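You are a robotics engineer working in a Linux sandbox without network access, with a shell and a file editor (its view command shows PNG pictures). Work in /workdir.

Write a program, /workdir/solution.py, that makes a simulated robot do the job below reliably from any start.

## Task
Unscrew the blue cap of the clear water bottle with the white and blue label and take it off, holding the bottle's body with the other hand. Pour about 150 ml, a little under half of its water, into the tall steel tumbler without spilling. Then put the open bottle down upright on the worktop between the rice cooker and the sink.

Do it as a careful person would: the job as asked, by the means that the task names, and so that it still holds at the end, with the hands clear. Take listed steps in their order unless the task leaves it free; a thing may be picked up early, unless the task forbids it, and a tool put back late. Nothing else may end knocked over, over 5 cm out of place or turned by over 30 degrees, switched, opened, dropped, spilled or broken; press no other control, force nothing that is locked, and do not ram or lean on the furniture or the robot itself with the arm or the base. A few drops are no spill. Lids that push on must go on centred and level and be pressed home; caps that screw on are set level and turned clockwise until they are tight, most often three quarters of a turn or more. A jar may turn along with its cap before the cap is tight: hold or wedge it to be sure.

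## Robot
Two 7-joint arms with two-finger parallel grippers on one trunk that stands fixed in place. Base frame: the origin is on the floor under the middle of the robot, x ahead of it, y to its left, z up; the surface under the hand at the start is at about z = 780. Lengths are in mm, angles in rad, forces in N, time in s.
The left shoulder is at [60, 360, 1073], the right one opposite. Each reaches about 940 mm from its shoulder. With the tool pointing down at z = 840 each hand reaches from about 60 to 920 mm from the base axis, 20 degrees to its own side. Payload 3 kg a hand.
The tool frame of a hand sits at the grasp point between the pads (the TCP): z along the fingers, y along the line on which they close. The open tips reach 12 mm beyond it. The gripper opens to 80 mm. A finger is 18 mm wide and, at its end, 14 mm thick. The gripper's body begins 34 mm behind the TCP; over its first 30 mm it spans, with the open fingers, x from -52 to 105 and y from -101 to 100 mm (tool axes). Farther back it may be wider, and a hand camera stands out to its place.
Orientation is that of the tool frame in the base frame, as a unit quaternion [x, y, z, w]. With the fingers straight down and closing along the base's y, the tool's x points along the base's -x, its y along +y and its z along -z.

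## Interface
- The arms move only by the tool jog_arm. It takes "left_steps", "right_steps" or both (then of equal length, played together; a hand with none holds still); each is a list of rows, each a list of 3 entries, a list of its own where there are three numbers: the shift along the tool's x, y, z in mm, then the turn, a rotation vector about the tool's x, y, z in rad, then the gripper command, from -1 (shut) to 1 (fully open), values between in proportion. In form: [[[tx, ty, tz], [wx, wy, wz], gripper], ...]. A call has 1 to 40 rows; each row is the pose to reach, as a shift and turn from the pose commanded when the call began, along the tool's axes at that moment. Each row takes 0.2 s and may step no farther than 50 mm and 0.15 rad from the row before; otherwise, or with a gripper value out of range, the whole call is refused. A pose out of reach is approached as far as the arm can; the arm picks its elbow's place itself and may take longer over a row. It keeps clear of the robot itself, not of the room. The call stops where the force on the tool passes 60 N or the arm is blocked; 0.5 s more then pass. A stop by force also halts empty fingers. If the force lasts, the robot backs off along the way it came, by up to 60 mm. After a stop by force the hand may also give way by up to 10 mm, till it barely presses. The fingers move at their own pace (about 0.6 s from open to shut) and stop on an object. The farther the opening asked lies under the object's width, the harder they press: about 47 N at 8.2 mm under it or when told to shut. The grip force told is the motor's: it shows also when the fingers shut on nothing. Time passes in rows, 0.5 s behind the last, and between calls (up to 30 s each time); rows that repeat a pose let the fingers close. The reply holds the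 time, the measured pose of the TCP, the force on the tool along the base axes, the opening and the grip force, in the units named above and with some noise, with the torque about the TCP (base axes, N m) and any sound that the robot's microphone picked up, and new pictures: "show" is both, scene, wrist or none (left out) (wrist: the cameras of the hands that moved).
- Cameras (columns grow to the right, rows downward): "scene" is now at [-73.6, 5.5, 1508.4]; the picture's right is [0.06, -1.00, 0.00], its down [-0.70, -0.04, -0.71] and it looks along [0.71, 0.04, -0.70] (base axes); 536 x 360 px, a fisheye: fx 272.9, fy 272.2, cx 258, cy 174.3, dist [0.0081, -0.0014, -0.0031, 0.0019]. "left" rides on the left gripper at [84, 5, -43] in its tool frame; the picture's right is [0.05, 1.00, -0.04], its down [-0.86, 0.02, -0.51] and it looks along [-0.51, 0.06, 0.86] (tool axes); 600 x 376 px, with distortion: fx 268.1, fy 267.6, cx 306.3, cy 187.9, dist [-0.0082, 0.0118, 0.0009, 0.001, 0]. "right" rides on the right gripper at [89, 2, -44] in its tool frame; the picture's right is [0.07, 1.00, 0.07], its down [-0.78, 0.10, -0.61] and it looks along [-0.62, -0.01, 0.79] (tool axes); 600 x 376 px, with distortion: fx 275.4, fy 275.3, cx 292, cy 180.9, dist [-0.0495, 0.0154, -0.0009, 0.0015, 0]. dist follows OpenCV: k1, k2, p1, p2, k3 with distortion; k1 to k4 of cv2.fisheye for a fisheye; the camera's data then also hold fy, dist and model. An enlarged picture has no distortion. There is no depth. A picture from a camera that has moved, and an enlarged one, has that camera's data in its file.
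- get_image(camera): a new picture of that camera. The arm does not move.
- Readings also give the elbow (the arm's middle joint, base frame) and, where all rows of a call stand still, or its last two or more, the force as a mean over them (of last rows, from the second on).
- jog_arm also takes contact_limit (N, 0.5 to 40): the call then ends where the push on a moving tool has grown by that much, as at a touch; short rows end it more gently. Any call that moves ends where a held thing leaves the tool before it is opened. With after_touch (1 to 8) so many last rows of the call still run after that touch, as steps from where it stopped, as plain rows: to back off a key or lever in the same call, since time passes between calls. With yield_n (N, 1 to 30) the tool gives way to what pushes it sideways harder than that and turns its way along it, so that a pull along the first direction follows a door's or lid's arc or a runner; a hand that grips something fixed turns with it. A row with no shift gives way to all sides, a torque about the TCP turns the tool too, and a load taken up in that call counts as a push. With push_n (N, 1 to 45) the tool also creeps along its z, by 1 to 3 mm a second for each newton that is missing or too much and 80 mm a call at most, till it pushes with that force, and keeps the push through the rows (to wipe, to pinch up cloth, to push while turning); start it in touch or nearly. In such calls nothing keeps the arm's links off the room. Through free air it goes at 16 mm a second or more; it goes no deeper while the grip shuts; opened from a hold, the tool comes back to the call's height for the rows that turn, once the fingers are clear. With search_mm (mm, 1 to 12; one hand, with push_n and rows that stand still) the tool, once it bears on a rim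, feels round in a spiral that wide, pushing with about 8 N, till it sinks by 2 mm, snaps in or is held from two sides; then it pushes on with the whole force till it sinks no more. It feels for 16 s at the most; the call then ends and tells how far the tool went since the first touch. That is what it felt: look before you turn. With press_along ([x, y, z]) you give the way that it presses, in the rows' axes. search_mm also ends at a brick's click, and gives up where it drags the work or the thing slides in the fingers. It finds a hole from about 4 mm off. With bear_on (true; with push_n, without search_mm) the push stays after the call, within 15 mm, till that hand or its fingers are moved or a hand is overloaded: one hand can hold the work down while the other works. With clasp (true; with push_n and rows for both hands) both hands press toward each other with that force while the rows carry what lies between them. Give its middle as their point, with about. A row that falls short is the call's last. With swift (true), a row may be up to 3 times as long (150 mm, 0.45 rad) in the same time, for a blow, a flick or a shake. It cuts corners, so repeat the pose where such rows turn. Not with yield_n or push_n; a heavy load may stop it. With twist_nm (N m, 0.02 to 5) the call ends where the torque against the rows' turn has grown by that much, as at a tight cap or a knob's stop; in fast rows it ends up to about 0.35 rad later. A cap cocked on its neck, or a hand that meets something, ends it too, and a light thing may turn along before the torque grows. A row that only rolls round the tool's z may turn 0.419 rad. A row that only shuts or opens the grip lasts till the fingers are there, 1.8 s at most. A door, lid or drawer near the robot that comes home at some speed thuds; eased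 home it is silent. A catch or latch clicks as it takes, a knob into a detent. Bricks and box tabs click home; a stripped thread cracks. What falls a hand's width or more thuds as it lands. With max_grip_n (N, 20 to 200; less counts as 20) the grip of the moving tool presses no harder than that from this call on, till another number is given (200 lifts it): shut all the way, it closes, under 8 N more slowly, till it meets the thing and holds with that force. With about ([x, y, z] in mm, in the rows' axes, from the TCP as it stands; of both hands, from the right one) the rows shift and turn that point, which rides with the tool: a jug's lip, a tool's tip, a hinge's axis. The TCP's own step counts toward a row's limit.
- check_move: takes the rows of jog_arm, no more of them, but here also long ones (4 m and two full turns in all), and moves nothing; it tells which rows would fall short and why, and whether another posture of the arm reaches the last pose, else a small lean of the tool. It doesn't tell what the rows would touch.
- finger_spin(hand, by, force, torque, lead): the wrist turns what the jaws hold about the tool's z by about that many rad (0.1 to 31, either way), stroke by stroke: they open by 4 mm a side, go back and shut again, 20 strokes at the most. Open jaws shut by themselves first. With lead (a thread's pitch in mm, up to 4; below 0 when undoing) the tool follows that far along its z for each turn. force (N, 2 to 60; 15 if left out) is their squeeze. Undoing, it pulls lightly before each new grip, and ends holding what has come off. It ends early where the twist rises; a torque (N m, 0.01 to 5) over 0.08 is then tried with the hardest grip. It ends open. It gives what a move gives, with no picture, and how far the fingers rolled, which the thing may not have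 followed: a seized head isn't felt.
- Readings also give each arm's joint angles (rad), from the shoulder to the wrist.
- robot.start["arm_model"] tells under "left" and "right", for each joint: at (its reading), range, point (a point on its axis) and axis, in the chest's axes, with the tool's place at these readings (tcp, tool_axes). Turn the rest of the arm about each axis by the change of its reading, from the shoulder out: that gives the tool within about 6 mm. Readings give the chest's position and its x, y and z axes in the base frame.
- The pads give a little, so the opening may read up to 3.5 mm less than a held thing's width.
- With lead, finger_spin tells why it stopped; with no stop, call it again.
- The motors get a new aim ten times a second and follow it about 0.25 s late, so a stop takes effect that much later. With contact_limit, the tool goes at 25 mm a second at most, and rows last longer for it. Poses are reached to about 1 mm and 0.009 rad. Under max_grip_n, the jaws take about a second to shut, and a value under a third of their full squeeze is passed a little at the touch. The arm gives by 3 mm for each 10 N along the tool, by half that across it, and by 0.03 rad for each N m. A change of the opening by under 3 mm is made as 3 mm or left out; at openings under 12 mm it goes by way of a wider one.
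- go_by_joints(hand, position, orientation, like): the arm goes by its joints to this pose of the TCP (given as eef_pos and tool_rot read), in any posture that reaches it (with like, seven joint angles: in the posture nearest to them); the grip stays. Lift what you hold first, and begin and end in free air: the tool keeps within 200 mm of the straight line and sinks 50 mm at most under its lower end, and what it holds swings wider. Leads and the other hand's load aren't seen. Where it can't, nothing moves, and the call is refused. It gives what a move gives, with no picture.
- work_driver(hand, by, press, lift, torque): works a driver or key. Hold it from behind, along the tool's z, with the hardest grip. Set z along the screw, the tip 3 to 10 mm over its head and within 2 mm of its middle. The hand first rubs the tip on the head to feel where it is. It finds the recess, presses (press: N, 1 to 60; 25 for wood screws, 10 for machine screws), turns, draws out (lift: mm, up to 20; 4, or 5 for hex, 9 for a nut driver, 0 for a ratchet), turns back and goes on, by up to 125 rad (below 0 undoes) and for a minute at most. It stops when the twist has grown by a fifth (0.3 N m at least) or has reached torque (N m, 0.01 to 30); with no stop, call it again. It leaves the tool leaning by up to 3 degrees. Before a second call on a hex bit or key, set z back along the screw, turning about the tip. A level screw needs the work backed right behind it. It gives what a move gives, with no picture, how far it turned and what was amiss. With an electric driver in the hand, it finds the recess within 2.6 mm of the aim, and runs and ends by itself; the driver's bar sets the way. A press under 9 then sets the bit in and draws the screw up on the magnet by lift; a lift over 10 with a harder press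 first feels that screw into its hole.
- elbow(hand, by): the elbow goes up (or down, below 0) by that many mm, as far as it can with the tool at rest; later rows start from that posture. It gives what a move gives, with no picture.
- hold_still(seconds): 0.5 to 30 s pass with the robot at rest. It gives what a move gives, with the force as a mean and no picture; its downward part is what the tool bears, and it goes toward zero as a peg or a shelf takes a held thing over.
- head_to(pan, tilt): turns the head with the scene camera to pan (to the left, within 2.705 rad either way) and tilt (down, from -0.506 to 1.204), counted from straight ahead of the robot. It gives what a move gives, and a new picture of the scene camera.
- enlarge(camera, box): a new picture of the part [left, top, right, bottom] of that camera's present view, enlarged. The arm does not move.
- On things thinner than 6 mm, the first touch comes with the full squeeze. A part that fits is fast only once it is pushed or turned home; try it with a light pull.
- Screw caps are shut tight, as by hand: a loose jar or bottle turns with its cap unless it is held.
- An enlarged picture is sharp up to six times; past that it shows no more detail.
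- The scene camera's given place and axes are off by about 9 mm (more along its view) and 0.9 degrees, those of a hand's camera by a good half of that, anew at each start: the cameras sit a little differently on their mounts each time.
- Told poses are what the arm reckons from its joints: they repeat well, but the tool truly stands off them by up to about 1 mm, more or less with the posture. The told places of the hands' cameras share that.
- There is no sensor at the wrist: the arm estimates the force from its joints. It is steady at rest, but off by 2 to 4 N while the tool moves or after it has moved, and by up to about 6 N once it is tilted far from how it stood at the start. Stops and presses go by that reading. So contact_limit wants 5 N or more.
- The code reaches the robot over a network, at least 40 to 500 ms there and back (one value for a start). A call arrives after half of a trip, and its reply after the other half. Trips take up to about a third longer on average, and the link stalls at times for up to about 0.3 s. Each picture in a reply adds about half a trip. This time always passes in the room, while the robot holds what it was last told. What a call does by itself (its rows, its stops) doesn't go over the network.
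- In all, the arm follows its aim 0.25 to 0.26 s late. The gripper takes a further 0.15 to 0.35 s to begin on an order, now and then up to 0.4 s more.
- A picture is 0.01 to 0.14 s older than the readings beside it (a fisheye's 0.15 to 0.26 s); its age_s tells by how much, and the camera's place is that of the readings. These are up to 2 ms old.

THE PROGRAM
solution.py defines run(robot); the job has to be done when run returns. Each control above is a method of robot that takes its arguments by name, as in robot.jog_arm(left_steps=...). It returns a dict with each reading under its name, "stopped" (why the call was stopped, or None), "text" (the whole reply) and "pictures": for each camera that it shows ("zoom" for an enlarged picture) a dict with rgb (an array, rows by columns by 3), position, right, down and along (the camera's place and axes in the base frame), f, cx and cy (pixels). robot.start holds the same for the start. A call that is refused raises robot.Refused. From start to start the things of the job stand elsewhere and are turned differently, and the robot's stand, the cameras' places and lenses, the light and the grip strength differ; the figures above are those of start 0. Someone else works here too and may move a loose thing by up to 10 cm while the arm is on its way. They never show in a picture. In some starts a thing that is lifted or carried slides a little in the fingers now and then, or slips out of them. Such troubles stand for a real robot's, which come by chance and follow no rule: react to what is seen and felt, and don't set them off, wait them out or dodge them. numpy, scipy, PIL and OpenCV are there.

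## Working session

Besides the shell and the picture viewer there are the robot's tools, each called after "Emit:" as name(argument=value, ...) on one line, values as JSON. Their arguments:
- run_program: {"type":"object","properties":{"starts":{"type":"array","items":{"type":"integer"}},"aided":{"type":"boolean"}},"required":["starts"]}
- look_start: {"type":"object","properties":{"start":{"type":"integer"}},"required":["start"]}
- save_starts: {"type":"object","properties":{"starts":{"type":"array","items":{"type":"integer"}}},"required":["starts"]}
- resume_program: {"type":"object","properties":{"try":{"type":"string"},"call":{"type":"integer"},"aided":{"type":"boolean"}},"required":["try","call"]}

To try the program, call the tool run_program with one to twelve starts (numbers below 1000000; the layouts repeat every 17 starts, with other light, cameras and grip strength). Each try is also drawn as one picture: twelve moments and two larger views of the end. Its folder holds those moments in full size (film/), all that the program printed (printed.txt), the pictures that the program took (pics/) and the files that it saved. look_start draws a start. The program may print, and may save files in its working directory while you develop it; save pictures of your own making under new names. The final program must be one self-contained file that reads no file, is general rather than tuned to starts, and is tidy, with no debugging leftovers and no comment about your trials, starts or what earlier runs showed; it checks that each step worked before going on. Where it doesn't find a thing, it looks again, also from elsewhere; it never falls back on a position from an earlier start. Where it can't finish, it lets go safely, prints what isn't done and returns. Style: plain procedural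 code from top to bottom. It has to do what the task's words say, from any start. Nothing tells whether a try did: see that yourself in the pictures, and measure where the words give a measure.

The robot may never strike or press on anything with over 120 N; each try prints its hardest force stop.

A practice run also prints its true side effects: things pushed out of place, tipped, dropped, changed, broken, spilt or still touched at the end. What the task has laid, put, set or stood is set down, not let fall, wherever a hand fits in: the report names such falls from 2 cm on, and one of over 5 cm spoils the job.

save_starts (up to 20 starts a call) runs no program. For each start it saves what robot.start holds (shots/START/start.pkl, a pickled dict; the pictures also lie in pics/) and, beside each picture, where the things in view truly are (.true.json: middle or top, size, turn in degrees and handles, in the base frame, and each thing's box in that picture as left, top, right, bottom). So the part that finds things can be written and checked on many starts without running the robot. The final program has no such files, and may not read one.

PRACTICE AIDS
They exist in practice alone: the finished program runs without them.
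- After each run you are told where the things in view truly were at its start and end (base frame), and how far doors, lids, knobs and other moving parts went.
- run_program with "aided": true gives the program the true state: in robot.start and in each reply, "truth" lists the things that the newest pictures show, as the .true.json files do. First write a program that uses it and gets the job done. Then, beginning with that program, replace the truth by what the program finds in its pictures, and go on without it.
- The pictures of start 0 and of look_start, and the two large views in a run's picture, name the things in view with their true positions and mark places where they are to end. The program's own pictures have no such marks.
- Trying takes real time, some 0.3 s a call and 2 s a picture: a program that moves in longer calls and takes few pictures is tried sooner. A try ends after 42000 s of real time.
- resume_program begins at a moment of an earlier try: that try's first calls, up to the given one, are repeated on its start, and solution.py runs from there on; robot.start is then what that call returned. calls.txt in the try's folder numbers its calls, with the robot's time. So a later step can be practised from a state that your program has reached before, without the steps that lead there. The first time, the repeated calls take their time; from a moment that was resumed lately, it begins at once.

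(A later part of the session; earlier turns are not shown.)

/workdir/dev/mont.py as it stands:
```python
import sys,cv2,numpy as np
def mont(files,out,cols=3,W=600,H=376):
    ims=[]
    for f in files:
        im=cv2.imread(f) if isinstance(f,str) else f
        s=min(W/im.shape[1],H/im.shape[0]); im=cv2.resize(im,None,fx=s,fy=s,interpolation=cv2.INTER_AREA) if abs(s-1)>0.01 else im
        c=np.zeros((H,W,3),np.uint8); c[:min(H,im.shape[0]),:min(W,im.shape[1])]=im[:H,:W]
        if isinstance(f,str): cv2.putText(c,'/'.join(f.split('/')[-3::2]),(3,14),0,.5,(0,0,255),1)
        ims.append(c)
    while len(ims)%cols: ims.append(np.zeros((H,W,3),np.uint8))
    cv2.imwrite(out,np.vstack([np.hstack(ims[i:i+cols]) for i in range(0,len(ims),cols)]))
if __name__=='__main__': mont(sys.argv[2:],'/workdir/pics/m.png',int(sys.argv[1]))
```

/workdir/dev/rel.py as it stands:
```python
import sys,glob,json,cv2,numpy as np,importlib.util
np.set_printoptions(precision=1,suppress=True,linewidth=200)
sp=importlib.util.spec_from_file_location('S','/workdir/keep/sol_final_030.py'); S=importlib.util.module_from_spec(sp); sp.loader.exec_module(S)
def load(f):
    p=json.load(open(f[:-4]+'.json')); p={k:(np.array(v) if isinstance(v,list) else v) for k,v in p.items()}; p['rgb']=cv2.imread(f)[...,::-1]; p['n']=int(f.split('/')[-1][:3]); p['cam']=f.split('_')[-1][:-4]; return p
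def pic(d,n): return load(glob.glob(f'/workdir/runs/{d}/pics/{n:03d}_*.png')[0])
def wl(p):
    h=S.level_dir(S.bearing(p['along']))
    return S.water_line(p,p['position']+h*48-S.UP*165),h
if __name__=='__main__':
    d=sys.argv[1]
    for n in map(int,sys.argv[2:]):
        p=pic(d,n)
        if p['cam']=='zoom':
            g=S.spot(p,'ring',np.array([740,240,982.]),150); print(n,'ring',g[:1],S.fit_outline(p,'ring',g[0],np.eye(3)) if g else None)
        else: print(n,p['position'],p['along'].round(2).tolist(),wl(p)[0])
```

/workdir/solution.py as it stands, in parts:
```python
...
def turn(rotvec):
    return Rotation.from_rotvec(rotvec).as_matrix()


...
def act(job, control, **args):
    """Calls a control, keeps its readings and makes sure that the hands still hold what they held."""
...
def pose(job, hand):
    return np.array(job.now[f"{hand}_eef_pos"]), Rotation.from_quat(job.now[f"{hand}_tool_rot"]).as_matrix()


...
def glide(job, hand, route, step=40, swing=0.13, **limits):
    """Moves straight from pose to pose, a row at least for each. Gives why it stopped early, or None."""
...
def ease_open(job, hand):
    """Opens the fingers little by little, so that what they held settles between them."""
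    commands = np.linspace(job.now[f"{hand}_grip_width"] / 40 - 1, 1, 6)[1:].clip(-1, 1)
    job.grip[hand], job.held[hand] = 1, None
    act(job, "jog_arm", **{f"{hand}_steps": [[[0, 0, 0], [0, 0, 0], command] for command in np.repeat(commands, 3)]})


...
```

View /workdir/runs/032_start358/film.png

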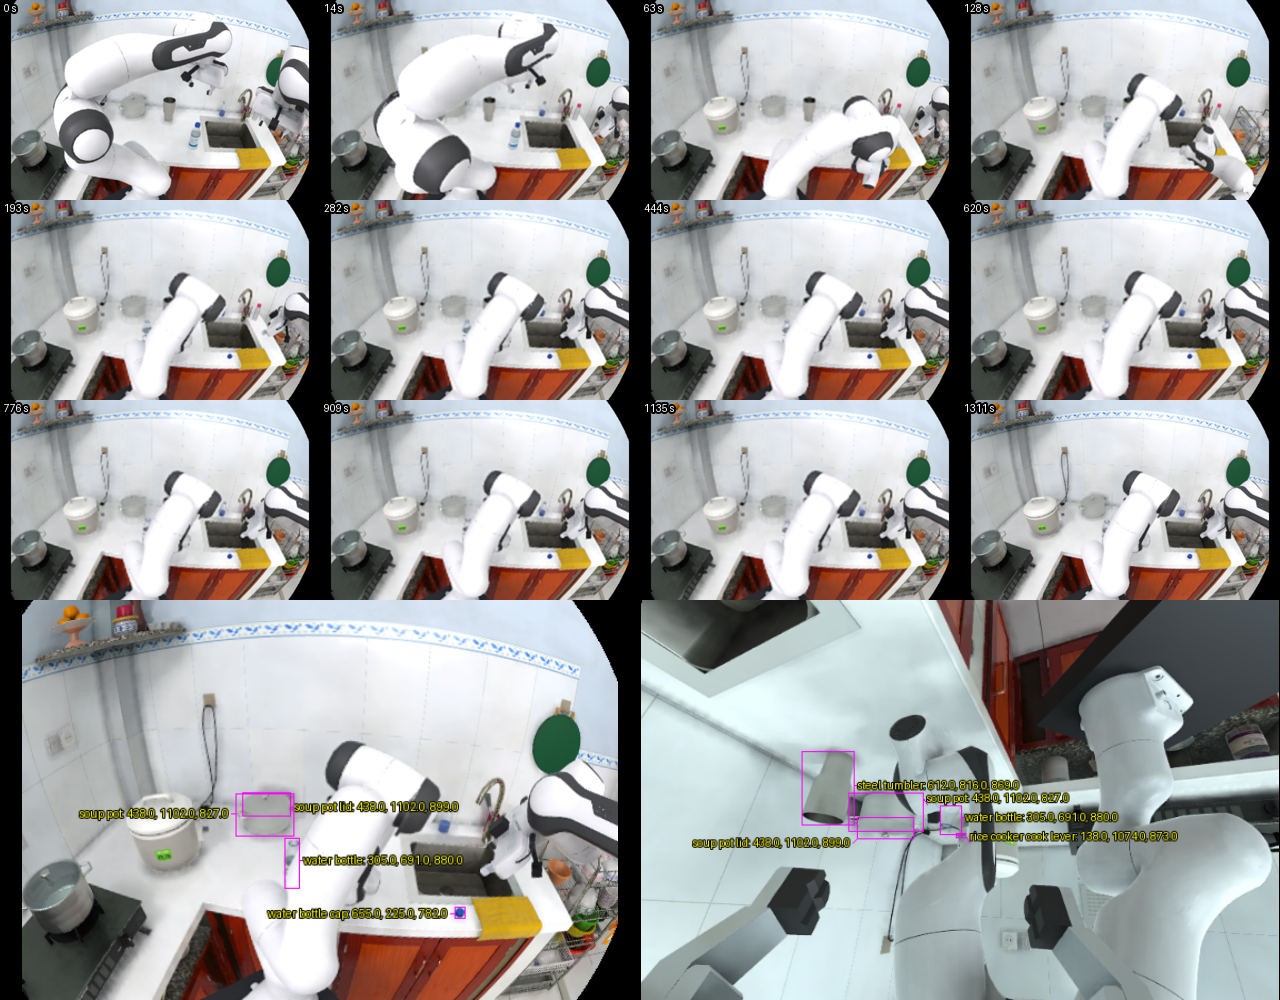

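```bash
cd /workdir && python3 dev/mont.py 3 runs/032_start358/pics/{132,137,139,141,144,151,162,167,179}_left.png; python3 dev/rel.py 032_start358 132 137 139 141 144 146 148 151 153 160 162 167 171 173 179 181; ls runs/02[0-5]* runs/019* -d; for r in 019 020 021 022 023 024 025; do echo == $r; cat runs/${r}_*/printed.txt | cut -c1-170 | head -50; done
```

```text
132 [ 338.5  662.6 1164.1] [-0.5, 0.68, -0.54] (array([ 307.5,  706. , 1094.7]), 120.0, np.float64(74.75))
137 [338.  663.3 953.4] [-0.5, 0.68, -0.54] (array([299.8, 700.6, 886.3]), 120.0, np.float64(75.25))
139 [343.3 654.5 954.6] [-0.5, 0.68, -0.54] (array([300.3, 698.7, 886.6]), 120.0, np.float64(75.5))
141 [338.1 663.  953.2] [-0.5, 0.68, -0.54] (array([300. , 700.2, 886.5]), 120.0, np.float64(75.5))
144 [343.  655.  953.5] [-0.5, 0.68, -0.53] (array([301.2, 697.3, 886.8]), 120.0, np.float64(75.75))
146 [338.8 663.4 953.6] [-0.51, 0.68, -0.54] (array([301.2, 699. , 886.8]), 120.0, np.float64(75.0))
148 [343.1 655.4 954. ] [-0.5, 0.68, -0.54] (array([301.7, 695.9, 886.7]), 120.0, np.float64(75.75))
151 [338.3 663.5 952.7] [-0.5, 0.68, -0.54] (array([301.3, 697.3, 886.6]), 120.0, np.float64(75.0))
153 [343.6 655.4 954. ] [-0.5, 0.68, -0.54] (array([303.9, 693.3, 887.1]), 120.0, np.float64(76.25))
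160 [338.4 663.6 953.3] [-0.5, 0.68, -0.54] (array([301.7, 697.2, 886.7]), 120.0, np.float64(72.0))
162 [343.5 654.9 953.6] [-0.5, 0.68, -0.54] (array([303.9, 692.7, 887. ]), 120.0, np.float64(76.75))
167 [337.5 663.  953.6] [-0.5, 0.68, -0.53] (array([310.2, 698. , 891.1]), 120.0, np.float64(74.5))
171 [337.6 663.  953.6] [-0.5, 0.68, -0.53] (array([310.4, 697.9, 891.2]), 120.0, np.float64(74.5))
173 [337.6 663.  953.6] [-0.5, 0.68, -0.53] (array([310.3, 698.2, 890.9]), 120.0, np.float64(74.75))
179 [338.8 664.2 953.4] [-0.51, 0.67, -0.53] (array([300.4, 695.9, 886.7]), 120.0, np.float64(75.0))
181 [344.2 655.4 953.7] [-0.51, 0.67, -0.53] (array([302.1, 692.7, 886.8]), 120.0, np.float64(76.25))
runs/019_start127
runs/020_start127
runs/021_start127
runs/022_start127
runs/023_start127
runs/024_start127
runs/025_start127
== 019
    start ([689.0, 328.0, 876.0], 0, -168.0, 'in tool', array([21.7,  0.2,  0.2]))
    open ([680.0, 334.0, 876.0], 0, -174.0, 'in tool', array([21.7, -9.2, -3.4]))
left at [687.7 327.7 863.6] err [-0.1 -0.2 -0.7] 0.001 q [0.869, 0.747, -0.602, 2.145, -2.103, 1.061, -0.07] F [-2.6, 2.7, -3.9] w 80.0 0.1
    up 10 ([680.0, 334.0, 885.0], 0, -175.0, 'in tool', array([21.4, -9.3, -3.2]))
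left at [688.7 328.7 874.8] err [0.9 0.8 0.5] 0.002 q [0.874, 0.719, -0.613, 2.157, -2.11, 1.056, -0.084] F [-3.1, 2.7, -2.4] w 80.0 0.0
    up 20 ([681.0, 334.0, 896.0], 0, -175.0, 'in tool', array([21.2, -8.5, -3.7]))
left at [687.2 327.4 889.1] err [-0.6 -0.5 -0.2] 0.002 q [0.885, 0.677, -0.627, 2.176, -2.119, 1.051, -0.106] F [-0.9, 2.8, -2.4] w 80.0 0.0
    up 35 ([679.0, 333.0, 910.0], 0, -175.0, 'in tool', array([20.9, -9. , -4. ]))
left at [687.7 328.1 903.6] err [-0.1  0.2 -0.7] 0.010 q [0.892, 0.639, -0.639, 2.189, -2.114, 1.045, -0.136] F [-2.1, 3.3, -2.7] w 80.0 0.1
    up 50 ([680.0, 334.0, 925.0], 0, -174.0, 'in tool', array([21.4, -9. , -3.4]))
left at [687.8 327.7 914.7] err [ 0.  -0.2  0.4] 0.002 q [0.899, 0.607, -0.651, 2.203, -2.133, 1.04, -0.145] F [-1.7, 2.0, -5.4] w 80.0 0.1
    up 60 ([680.0, 334.0, 936.0], 0, -175.0, 'in tool', array([21.3, -9.4, -3.3]))
left at [687.7 327.5 923.9] err [-0.1 -0.4 -0.4] 0.002 q [0.906, 0.581, -0.66, 2.211, -2.138, 1.037, -0.162] F [-1.3, 2.3, -3.5] w 80.0 0.0
    up 70 ([680.0, 334.0, 945.0], 0, -175.0, 'in tool', array([21.1, -9.5, -3.1]))
left at [687.3 328.8 934.9] err [-0.5  0.9  0.6] 0.002 q [0.911, 0.55, -0.67, 2.222, -2.147, 1.033, -0.18] F [-2.3, 2.4, -3.7] w 80.0 0.0
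    up 80 ([679.0, 335.0, 956.0], 0, -175.0, 'in tool', array([21.1, -9.5, -3.8]))
left at [688.9 327.7 944.4] err [ 1.1 -0.2  0.1] 0.006 q [0.916, 0.529, -0.679, 2.225, -2.149, 1.033, -0.206] F [-2.4, 2.7, -2.3] w 80.0 0.0
    up 90 ([681.0, 333.0, 965.0], 1, -175.0, 'in tool', array([20.6, -8.7, -3.8]))
left at [687.1 327.3 958.6] err [-0.7 -0.6 -0.7] 0.002 q [0.925, 0.482, -0.691, 2.241, -2.155, 1.028, -0.229] F [0.2, 1.3, -3.9] w 80.0 0.1
    up 105 ([679.0, 333.0, 980.0], 0, -175.0, 'in tool', array([21.4, -9. , -3.9]))
left at [636.5 296.6 959.1] err [-0.11 -0.01  0.02] 0.003 q [1.021, 0.375, -0.665, 2.384, -2.093, 1.136, -0.258] F [-2.1, 3.3, -1.6] w 80.0 0.1
    back ([629.0, 303.0, 980.0], 0, -175.0, 'in tool', array([21. , -9.3, -3. ]))
== 020
MOVE ease
    ease ([680.0, 334.0, 876.0], 0, -175.0, 'in tool', array([21.7, -9.2, -3.5]))
left at [688.9 327.9 864. ] err [ 0.1 -0.1 -0.3] 0.005 q [0.866, 0.745, -0.602, 2.143, -2.105, 1.058, -0.066] F [-0.7, 1.7, -2.8] w 80.0 0.0
    test ([681.0, 334.0, 885.0], 0, -175.0, 'in tool', array([21.1, -9.2, -3.5]))
left at [689.1 328.3 854.1] err [ 0.3  0.3 -0.2] 0.009 q [0.859, 0.771, -0.59, 2.128, -2.086, 1.059, -0.073] F [-1.6, 2.0, 1.3] w 80.0 0.1
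MOVE shut
    shut ([686.0, 326.0, 876.0], 0, -174.0, 'in tool', array([22. ,  0.4, -3.9]))
MOVE fast
    fast ([681.0, 334.0, 876.0], 0, -175.0, 'in tool', array([22. , -9. , -3.8]))
left at [688.9 327.3 864.7] err [ 0.1 -0.7  0.4] 0.007 q [0.866, 0.742, -0.602, 2.145, -2.108, 1.056, -0.075] F [-1.4, 3.0, -2.3] w 80.0 0.0
    test ([681.0, 333.0, 886.0], 0, -175.0, 'in tool', array([21.3, -8.9, -3.8]))
left at [688.3 328.3 854.1] err [-0.5  0.3 -0.2] 0.004 q [0.857, 0.771, -0.588, 2.129, -2.091, 1.063, -0.068] F [-1.5, 2.1, 0.1] w 80.0 0.0
MOVE down
left at [688.6 328.4 853.5] err [-0.2  0.4 19.2] 0.022 q [0.852, 0.778, -0.585, 2.122, -2.087, 1.065, -0.086] F [-16.8, 0.2, 52.8] w 80.0 0.6
    low ([681.0, 334.0, 876.0], 0, -174.0, 'in tool', array([22.4, -9.2, -3.4]))
   [jog_arm] t=175.6 stopped in row 2 (left hand): the force on the tool passed its limit at 67 N (the readings are from after the stop); the commanded pose is now the me
left at [690.3 328.9 851.4] err [1.5 0.9 7.1] 0.027 q [0.852, 0.78, -0.586, 2.121, -2.087, 1.059, -0.093] F [-2.7, 3.1, 1.6] w 80.0 0.1
    test ([683.0, 335.0, 876.0], 0, -173.0, 'in tool', array([24.4, -9.6, -3. ]))
FREE after down
   [jog_arm] t=177.7 None ['stops so far: 1, the hardest at 67 N']
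left at [639.6 297.3 852. ] err [ 0.45 -0.24  0.64] 0.004 q [0.944, 0.703, -0.552, 2.255, -2.021, 1.148, -0.068] F [-1.1, 2.7, 1.6] w 80.0 0.1
    back ([683.0, 335.0, 876.0], 0, -173.0, 'in tool', array([24. , -9.2, 56.8]))
== 021
MOVE ease
    ease ([680.0, 334.0, 876.0], 0, -175.0, 'in tool', array([21.7, -9.2, -3.5]))
left at [688.9 327.9 863.7] err [ 0.1 -0.1 -0.6] 0.005 q [0.866, 0.747, -0.602, 2.143, -2.105, 1.058, -0.066] F [-1.5, 1.2, -3.6] w 80.0 0.0
    test ([681.0, 334.0, 885.0], 0, -175.0, 'in tool', array([21.4, -9.2, -3.5]))
left at [688.8 328.3 854.4] err [0.  0.3 0.1] 0.007 q [0.859, 0.771, -0.59, 2.128, -2.087, 1.059, -0.072] F [-1.1, 1.8, -0.4] w 80.0 0.1
MOVE pitch
left at [688.7 327.8 854.1] err [-0.1 -0.2 -0.2] 0.004 q [0.855, 0.77, -0.586, 2.131, -2.1, 1.065, -0.065] F [-3.4, 2.9, 0.5] w 80.0 0.1
    pitch ([681.0, 334.0, 876.0], 0, -175.0, 'in tool', array([21.9, -9.3, -3.4]))
left at [688.8 327.5 863.9] err [ 0.  -0.5 -0.4] 0.003 q [0.86, 0.742, -0.595, 2.145, -2.107, 1.063, -0.073] F [-1.7, 3.1, -3.0] w 80.0 0.1
    test ([681.0, 334.0, 885.0], 0, -175.0, 'in tool', array([21.1, -9.5, -3.3]))
left at [689.1 328.4 855.2] err [0.3 0.4 0.9] 0.003 q [0.853, 0.768, -0.586, 2.131, -2.101, 1.066, -0.061] F [-2.6, 3.1, -0.4] w 80.0 0.0
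MOVE pitch
left at [688.2 327.7 854.2] err [-0.6 -0.3 -0.1] 0.007 q [0.848, 0.766, -0.578, 2.131, -2.093, 1.072, -0.073] F [-3.8, 2.2, 3.8] w 80.0 0.1
    pitch ([680.0, 334.0, 876.0], 0, -174.0, 'in tool', array([21.8, -9.7, -3.6]))
left at [689.1 328.5 864. ] err [ 0.3  0.5 -0.3] 0.008 q [0.852, 0.742, -0.586, 2.14, -2.1, 1.066, -0.084] F [-2.8, 2.5, -3.0] w 80.0 0.1
    test ([681.0, 334.0, 885.0], 0, -175.0, 'in tool', array([21. , -8.9, -3.9]))
left at [689.3 328.  854.6] err [0.5 0.  0.3] 0.003 q [0.845, 0.766, -0.578, 2.131, -2.105, 1.072, -0.065] F [-1.3, 2.1, -1.4] w 80.0 0.0
MOVE roll
left at [688.8 327.5 854.7] err [ 0.  -0.5  0.4] 0.010 q [0.855, 0.768, -0.588, 2.133, -2.107, 1.061, -0.051] F [-1.2, 1.1, 2.1] w 80.0 0.0
    roll ([681.0, 334.0, 876.0], 1, -175.0, 'in tool', array([21.4, -9.4, -3.4]))
left at [688.1 328.  863.3] err [-0.7  0.  -1. ] 0.003 q [0.862, 0.745, -0.597, 2.143, -2.1, 1.059, -0.077] F [-2.1, 2.3, -3.0] w 80.0 0.1
    test ([680.0, 334.0, 885.0], 0, -175.0, 'in tool', array([21.7, -9.3, -3.8]))
left at [688.9 328.4 854.8] err [0.1 0.4 0.5] 0.005 q [0.855, 0.768, -0.588, 2.129, -2.094, 1.063, -0.066] F [-1.5, 2.4, -0.6] w 80.0 0.0
MOVE yaw
left at [688.8 328.5 854.4] err [0.  0.5 0.1] 0.003 q [0.874, 0.78, -0.607, 2.129, -2.094, 1.054, -0.051] F [-1.7, 0.6, 0.1] w 80.0 0.2
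    yaw ([681.0, 335.0, 876.0], 0, -175.0, 'in tool', array([21.7, -9.5, -3.2]))
left at [688.9 327.6 863.5] err [ 0.1 -0.4 -0.8] 0.007 q [0.881, 0.754, -0.616, 2.143, -2.103, 1.051, -0.061] F [-2.3, 2.9, -2.6] w 80.0 0.1
    test ([681.0, 334.0, 885.0], 0, -175.0, 'in tool', array([21.6, -9.5, -3.4]))
left at [688.7 327.6 854.5] err [-0.1 -0.4  0.2] 0.008 q [0.873, 0.78, -0.604, 2.128, -2.084, 1.056, -0.056] F [-2.7, 2.1, -0.6] w 80.0 0.1
STILL STUCK
== 022
MOVE ease
    ease ([680.0, 334.0, 876.0], 0, -175.0, 'in tool', array([21.7, -9.2, -3.5]))
left at [688.9 327.9 864. ] err [ 0.1 -0.1 -0.3] 0.005 q [0.866, 0.745, -0.602, 2.143, -2.105, 1.058, -0.066] F [-0.7, 1.7, -2.8] w 80.0 0.0
    test ([681.0, 334.0, 885.0], 0, -175.0, 'in tool', array([21.1, -9.2, -3.5]))
left at [689.1 328.3 854.1] err [ 0.3  0.3 -0.2] 0.009 q [0.859, 0.771, -0.59, 2.128, -2.086, 1.059, -0.073] F [-1.6, 2.0, 1.3] w 80.0 0.1
MOVE roll
left at [688.9 328.1 854.1] err [ 0.1  0.1 -0.2] 0.005 q [0.855, 0.77, -0.588, 2.131, -2.105, 1.066, -0.058] F [-2.4, 2.0, 1.1] w 80.0 0.1
    roll ([681.0, 334.0, 876.0], 0, -175.0, 'in tool', array([21.9, -9.1, -3.6]))
left at [688.8 327.6 864.4] err [ 0.  -0.4  0.1] 0.002 q [0.862, 0.742, -0.595, 2.143, -2.1, 1.063, -0.079] F [-1.9, 2.1, -3.4] w 80.0 0.1
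    test ([681.0, 334.0, 886.0], 0, -175.0, 'in tool', array([21.6, -9.5, -3.3]))
left at [688.6 328.3 854.4] err [-0.2  0.3  0.1] 0.004 q [0.853, 0.77, -0.585, 2.131, -2.094, 1.068, -0.066] F [-1.7, 1.3, 0.5] w 80.0 0.0
MOVE roll
left at [688.7 327.8 854.4] err [-0.1 -0.2  0.1] 0.005 q [0.848, 0.764, -0.581, 2.133, -2.108, 1.066, -0.063] F [-1.8, 2.5, 0.6] w 80.0 0.2
    roll ([681.0, 334.0, 876.0], 0, -175.0, 'in tool', array([21.6, -9.3, -3.4]))
left at [688.7 327.7 863.9] err [-0.1 -0.3 -0.4] 0.003 q [0.853, 0.738, -0.588, 2.143, -2.103, 1.063, -0.08] F [-0.8, 1.3, -3.7] w 80.0 0.0
    test ([681.0, 334.0, 885.0], 0, -175.0, 'in tool', array([21.1, -9.3, -3.3]))
left at [689.4 328.4 854.3] err [0.6 0.4 0. ] 0.008 q [0.845, 0.77, -0.578, 2.128, -2.096, 1.075, -0.063] F [-2.1, 2.1, -0.9] w 80.0 0.1
MOVE yaw
left at [688.  328.3 854.3] err [-0.8  0.3  0. ] 0.004 q [0.867, 0.773, -0.6, 2.135, -2.103, 1.058, -0.056] F [-1.5, 2.3, -2.2] w 80.0 0.0
    yaw ([681.0, 334.0, 876.0], 0, -175.0, 'in tool', array([21.7, -8.5, -3. ]))
left at [688.9 327.8 864.8] err [ 0.1 -0.2  0.5] 0.002 q [0.871, 0.745, -0.607, 2.143, -2.101, 1.052, -0.072] F [-0.8, 1.0, -3.3] w 80.0 0.1
    test ([681.0, 334.0, 886.0], 0, -175.0, 'in tool', array([21.2, -9.3, -3.5]))
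left at [688.8 327.4 854.3] err [ 0.  -0.6  0. ] 0.003 q [0.864, 0.773, -0.595, 2.129, -2.094, 1.058, -0.059] F [-1.6, 2.1, -0.2] w 80.0 0.0
MOVE pitch
left at [688.9 328.4 854.3] err [0.1 0.4 0. ] 0.004 q [0.859, 0.771, -0.592, 2.129, -2.098, 1.059, -0.063] F [-2.9, 0.9, 2.4] w 80.0 0.0
    pitch ([681.0, 334.0, 876.0], 0, -175.0, 'in tool', array([21.7, -8.9, -3.8]))
left at [688.8 328.3 864.1] err [ 0.   0.3 -0.2] 0.002 q [0.864, 0.744, -0.6, 2.143, -2.105, 1.056, -0.072] F [-2.4, 3.6, -3.8] w 80.0 0.1
    test ([681.0, 334.0, 885.0], 0, -175.0, 'in tool', array([20.9, -8.8, -3.7]))
left at [689.1 328.5 854.4] err [0.3 0.5 0.1] 0.003 q [0.874, 0.778, -0.607, 2.129, -2.091, 1.051, -0.054] F [-2.8, 3.1, -1.6] w 80.0 0.0
STILL STUCK
== 023
MOVE ease 0
MOVE jerk 0
    jerk ([681.0, 334.0, 895.0], 0, -175.0, [21.7, -8.9, -3.2]) [-1.2, 2.1, -1.5] 80.0
    test ([681.0, 334.0, 885.0], 0, -174.0, [20.9, -9.3, -3.9]) [-1.2, 2.7, -2.7] 80.0
MOVE hard 0
    hard ([686.0, 326.0, 876.0], 0, -174.0, [21.8, 0.4, -3.5]) [-1.8, 2.3, 1.7] 61.0
    test ([681.0, 334.0, 886.0], 0, -175.0, [21.6, -9.2, -3.4]) [-1.1, 2.3, -3.4] 80.0
MOVE press 6
    pressed ([681.0, 334.0, 876.0], 0, -175.0, [21.9, -9.6, -3.9]) [-3.3, 1.7, 12.8] 80.0
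    press ([681.0, 334.0, 876.0], 0, -175.0, [21.9, -9.6, -3.9]) [-3.3, 1.7, 12.8] 80.0
    test ([680.0, 334.0, 879.0], 0, -175.0, [21.4, -9.5, -3.8]) [-2.3, 3.2, -1.7] 80.0
FREE after press
    back ([629.0, 303.0, 880.0], 1, -175.0, [21.2, -9.3, -4.3]) [-0.8, 4.0, -0.7] 80.0
== 024
MOVE ease 0
MOVE press 7
    press ([681.0, 334.0, 876.0], 0, -175.0, [21.8, -9.3, -3.1]) [-2.5, 2.5, 2.2] 80.0
    test ([681.0, 334.0, 885.0], 0, -175.0, [21.4, -9.3, -3.7]) [-2.5, 1.0, -2.8] 80.0
MOVE yaw 7
    yaw ([681.0, 334.0, 876.0], 1, -175.0, [21.9, -9.1, -3.4]) [-0.5, 2.6, -2.8] 80.0
    test ([681.0, 334.0, 886.0], 1, -175.0, [21.5, -9.5, -3.7]) [-2.0, 2.5, -3.6] 80.0
MOVE back 7
    back ([682.0, 336.0, 876.0], 0, -171.0, [22.0, -9.6, -1.2]) [-3.2, 2.5, -0.1] 80.0
    test ([681.0, 333.0, 886.0], 1, -175.0, [21.5, -8.9, -4.3]) [-1.9, 2.5, -2.2] 80.0
MOVE side 7
    side ([685.0, 329.0, 876.0], 0, -175.0, [21.7, -2.4, -2.7]) [-2.7, 2.4, 0.4] 80.0
    test ([685.0, 329.0, 876.0], 0, -175.0, [11.5, -2.7, -2.6]) [-2.4, 2.8, -1.0] 80.0
FREE after side
    back ([685.0, 329.0, 876.0], 0, -175.0, [11.8, -2.5, 57.0]) [0.2, 3.1, 1.3] 80.0
== 025
Done True
```

View /workdir/pics/m.png

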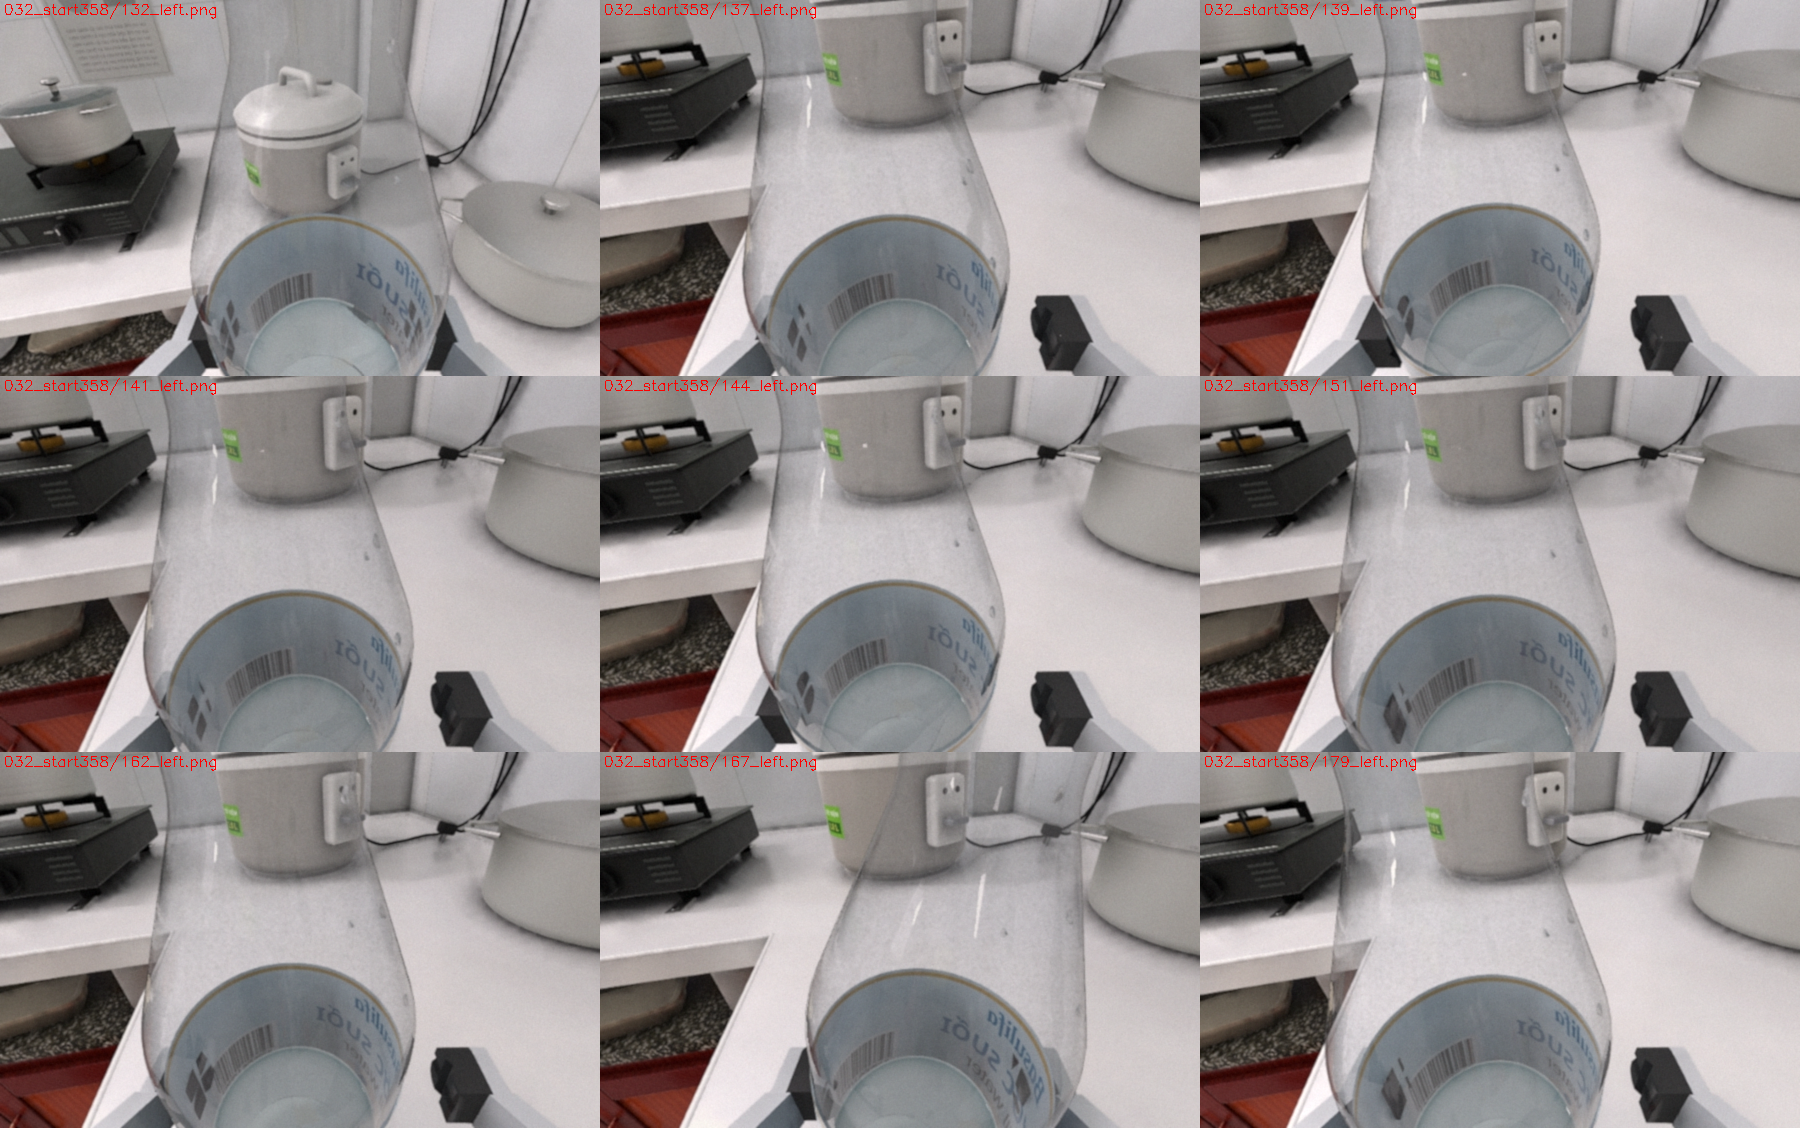

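```bash
cd /workdir && cat > dev/exp_free.py <<'E'

np.set_printoptions(precision=1, suppress=True, linewidth=220)
H = 'left'
def show(job, tag):
    r = act(job, 'get_image', camera=H)
    t = [t for t in r.get('truth', []) if t['name'] == 'water bottle']
    p, R = pose(job, H)
    if not t: print('  ', tag, 'no truth'); return None
    t = t[0]
    print('   %-12s' % tag, t['centre'], 'tilt', t.get('tilt'), 'yaw', t.get('yaw'), 'in tool', (np.array(t['centre']) - p) @ R, 'hand', (p - job.p0) @ job.R0, 'F', np.array(job.now[H + '_contact_force']) @ job.R0, 'w', job.now[H + '_grip_width'], flush=True)
    return np.array(t['centre'])
def go(job, tag, up=0, side=0, fwd=0, rot=(0, 0, 0), step=3, **k):
    s = glide(job, H, [(job.p0 + job.R0 @ [up, side, fwd], job.R0 @ turn(rot))], step=step, swing=0.05, **k)
    if s: print('      stopped', s[:80])
    return show(job, tag)
def stuck(job):
    a = go(job, 'home'); b = go(job, 'test up', up=8); go(job, 'home')
    print('STUCK' if b[2] - a[2] > 1.5 else 'FREE')
    return b[2] - a[2] > 1.5
def run(robot):
    job = SimpleNamespace(robot=robot, now=dict(robot.start), grip={'left': -1, 'right': 1}, held={}, holder=H)
    job.p0, job.R0 = pose(job, H)
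    show(job, 'start')
    trial(job)
E
cat > dev/mkfree.sh <<'E'
#!/bin/bash
cd /workdir; cat keep/sol_final_032.py dev/exp_free.py - > solution.py; python3 -m py_compile solution.py
E
chmod +x dev/mkfree.sh; dev/mkfree.sh <<'E'
def trial(job):
    ease_open(job, H); show(job, 'open')
    stuck(job)
    for d in (3, 6, 9, 12): go(job, f'press {d}', up=-d)
    go(job, 'side -8', up=-12, side=-8)
    go(job, 'side +8', up=-12, side=8)
    go(job, 'side 0', up=-12)
    if not stuck(job): return
    for b in (10, 20, 30, 45, 60, 75): go(job, f'back {b}', fwd=-b, step=5)
E
```

```text
(no output)
```

Emit:
resume_program(try="032_start358", call=115, aided=true)

```text
start 358: the program ran to its end; ended at 206 s after 29 calls; force stops 0; side effects: water is still touched; picture: runs/033_start358/film.png
truly, at the start (base frame, mm): water bottle middle [530.0, 468.0, 878.0], turned 75.0 degrees; steel tumbler middle [612.0, 816.0, 869.0], turned 159.0 degrees; back worktop top [348.0, 723.0, 774.0], turned -46.0 degrees; water bottle cap middle [530.0, 468.0, 978.0], turned 75.0 degrees
truly, at the end (base frame, mm): water bottle middle [305.0, 695.0, 879.0], turned 125.0 degrees; steel tumbler middle [612.0, 816.0, 869.0], turned 159.0 degrees; rice cooker cook lever middle [138.0, 1074.0, 873.0], slid to -0.0 (shut 0.0, open 16.0); water bottle cap middle [655.0, 225.0, 782.0], turned -106.0 degrees; soup pot lid middle [438.0, 1102.0, 899.0], turned 4.0 degrees; soup pot middle [438.0, 1102.0, 827.0], turned 4.0 degrees
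truly, parts that move: sink cupboard right door turns from 0 (shut) to 100 (open) degrees: 0 at the start, 0 to 0 on the way, 0 at the end; rice cooker cook lever slides from 0 (shut) to 16 (open) mm: -0 at the start, -0 to -0 on the way, -0 at the end
   start        [313.0, 701.0, 879.0] tilt 2 yaw 125.0 in tool [8.1 0.1 3. ] hand [0. 0. 0.] F [-3.9  1.1 -1.9] w 60.0
   open         [306.0, 695.0, 879.0] tilt 2 yaw 125.0 in tool [ 7.5 -9.   2.1] hand [ 0.3 -0.1 -0.4] F [-4.1  0.8 -2.9] w 80.0
   home         [305.0, 696.0, 879.0] tilt 2 yaw 125.0 in tool [ 7.7 -9.   2.5] hand [ 0.1 -0.3  0.6] F [-2.8  0.5 -2.7] w 80.0
   test up      [306.0, 695.0, 879.0] tilt 2 yaw 125.0 in tool [ 0.2 -8.5  1.6] hand [ 7.7 -0.5  0.1] F [-3.   1.5 -2.9] w 80.0
   home         [306.0, 696.0, 879.0] tilt 2 yaw 125.0 in tool [ 7.7 -9.   2.5] hand [ 0.1  0.5 -0.1] F [-2.4 -1.3 -3.1] w 80.0
FREE
   press 3      [305.0, 695.0, 879.0] tilt 2 yaw 124.0 in tool [11.  -9.1  2.2] hand [-3.2 -0.7  0. ] F [-1.8 -0.5 -3.1] w 80.0
   press 6      [307.0, 695.0, 879.0] tilt 2 yaw 124.0 in tool [13.  -8.4  1.2] hand [-5.1  0.2 -0.1] F [ 2.5 -3.  -3.7] w 80.0
   press 9      [306.0, 696.0, 879.0] tilt 2 yaw 124.0 in tool [17.3 -8.8  2.4] hand [-9.4  0.4  0.2] F [ 0.1 -1.2 -2.1] w 80.0
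   press 12     [305.0, 696.0, 879.0] tilt 2 yaw 124.0 in tool [20.3 -9.2  3. ] hand [-12.4   0.    0.1] F [ 0.6 -2.2 -2.4] w 80.0
   side -8      [303.0, 694.0, 878.0] tilt 0 yaw 125.0 in tool [18.9 -4.3  2.7] hand [-12.1  -7.7  -0.4] F [-3.4  1.5 -2.9] w 80.0
   side +8      [314.0, 702.0, 880.0] tilt 8 yaw 125.0 in tool [20.9 -5.5  3.2] hand [-11.7   7.    0. ] F [ 0.2 -1.1 -2.6] w 80.0
   side 0       [306.0, 696.0, 879.0] tilt 2 yaw 125.0 in tool [19.9 -8.8  3.2] hand [-12.    0.5  -0.7] F [-4.   1.2 -3.2] w 80.0
   home         [306.0, 696.0, 879.0] tilt 2 yaw 125.0 in tool [ 8.4 -8.9  2.1] hand [-0.5  0.5  0.4] F [-3.6  1.  -2.8] w 80.0
   test up      [305.0, 696.0, 879.0] tilt 2 yaw 125.0 in tool [-0.  -9.5  2.6] hand [7.8 0.2 0.5] F [-4.   2.4 -2.3] w 80.0
   home         [305.0, 695.0, 879.0] tilt 2 yaw 125.0 in tool [ 7.3 -9.4  2.7] hand [ 0.6 -0.4 -0.5] F [-2.3 -0.2 -3.2] w 80.0
FREE
```

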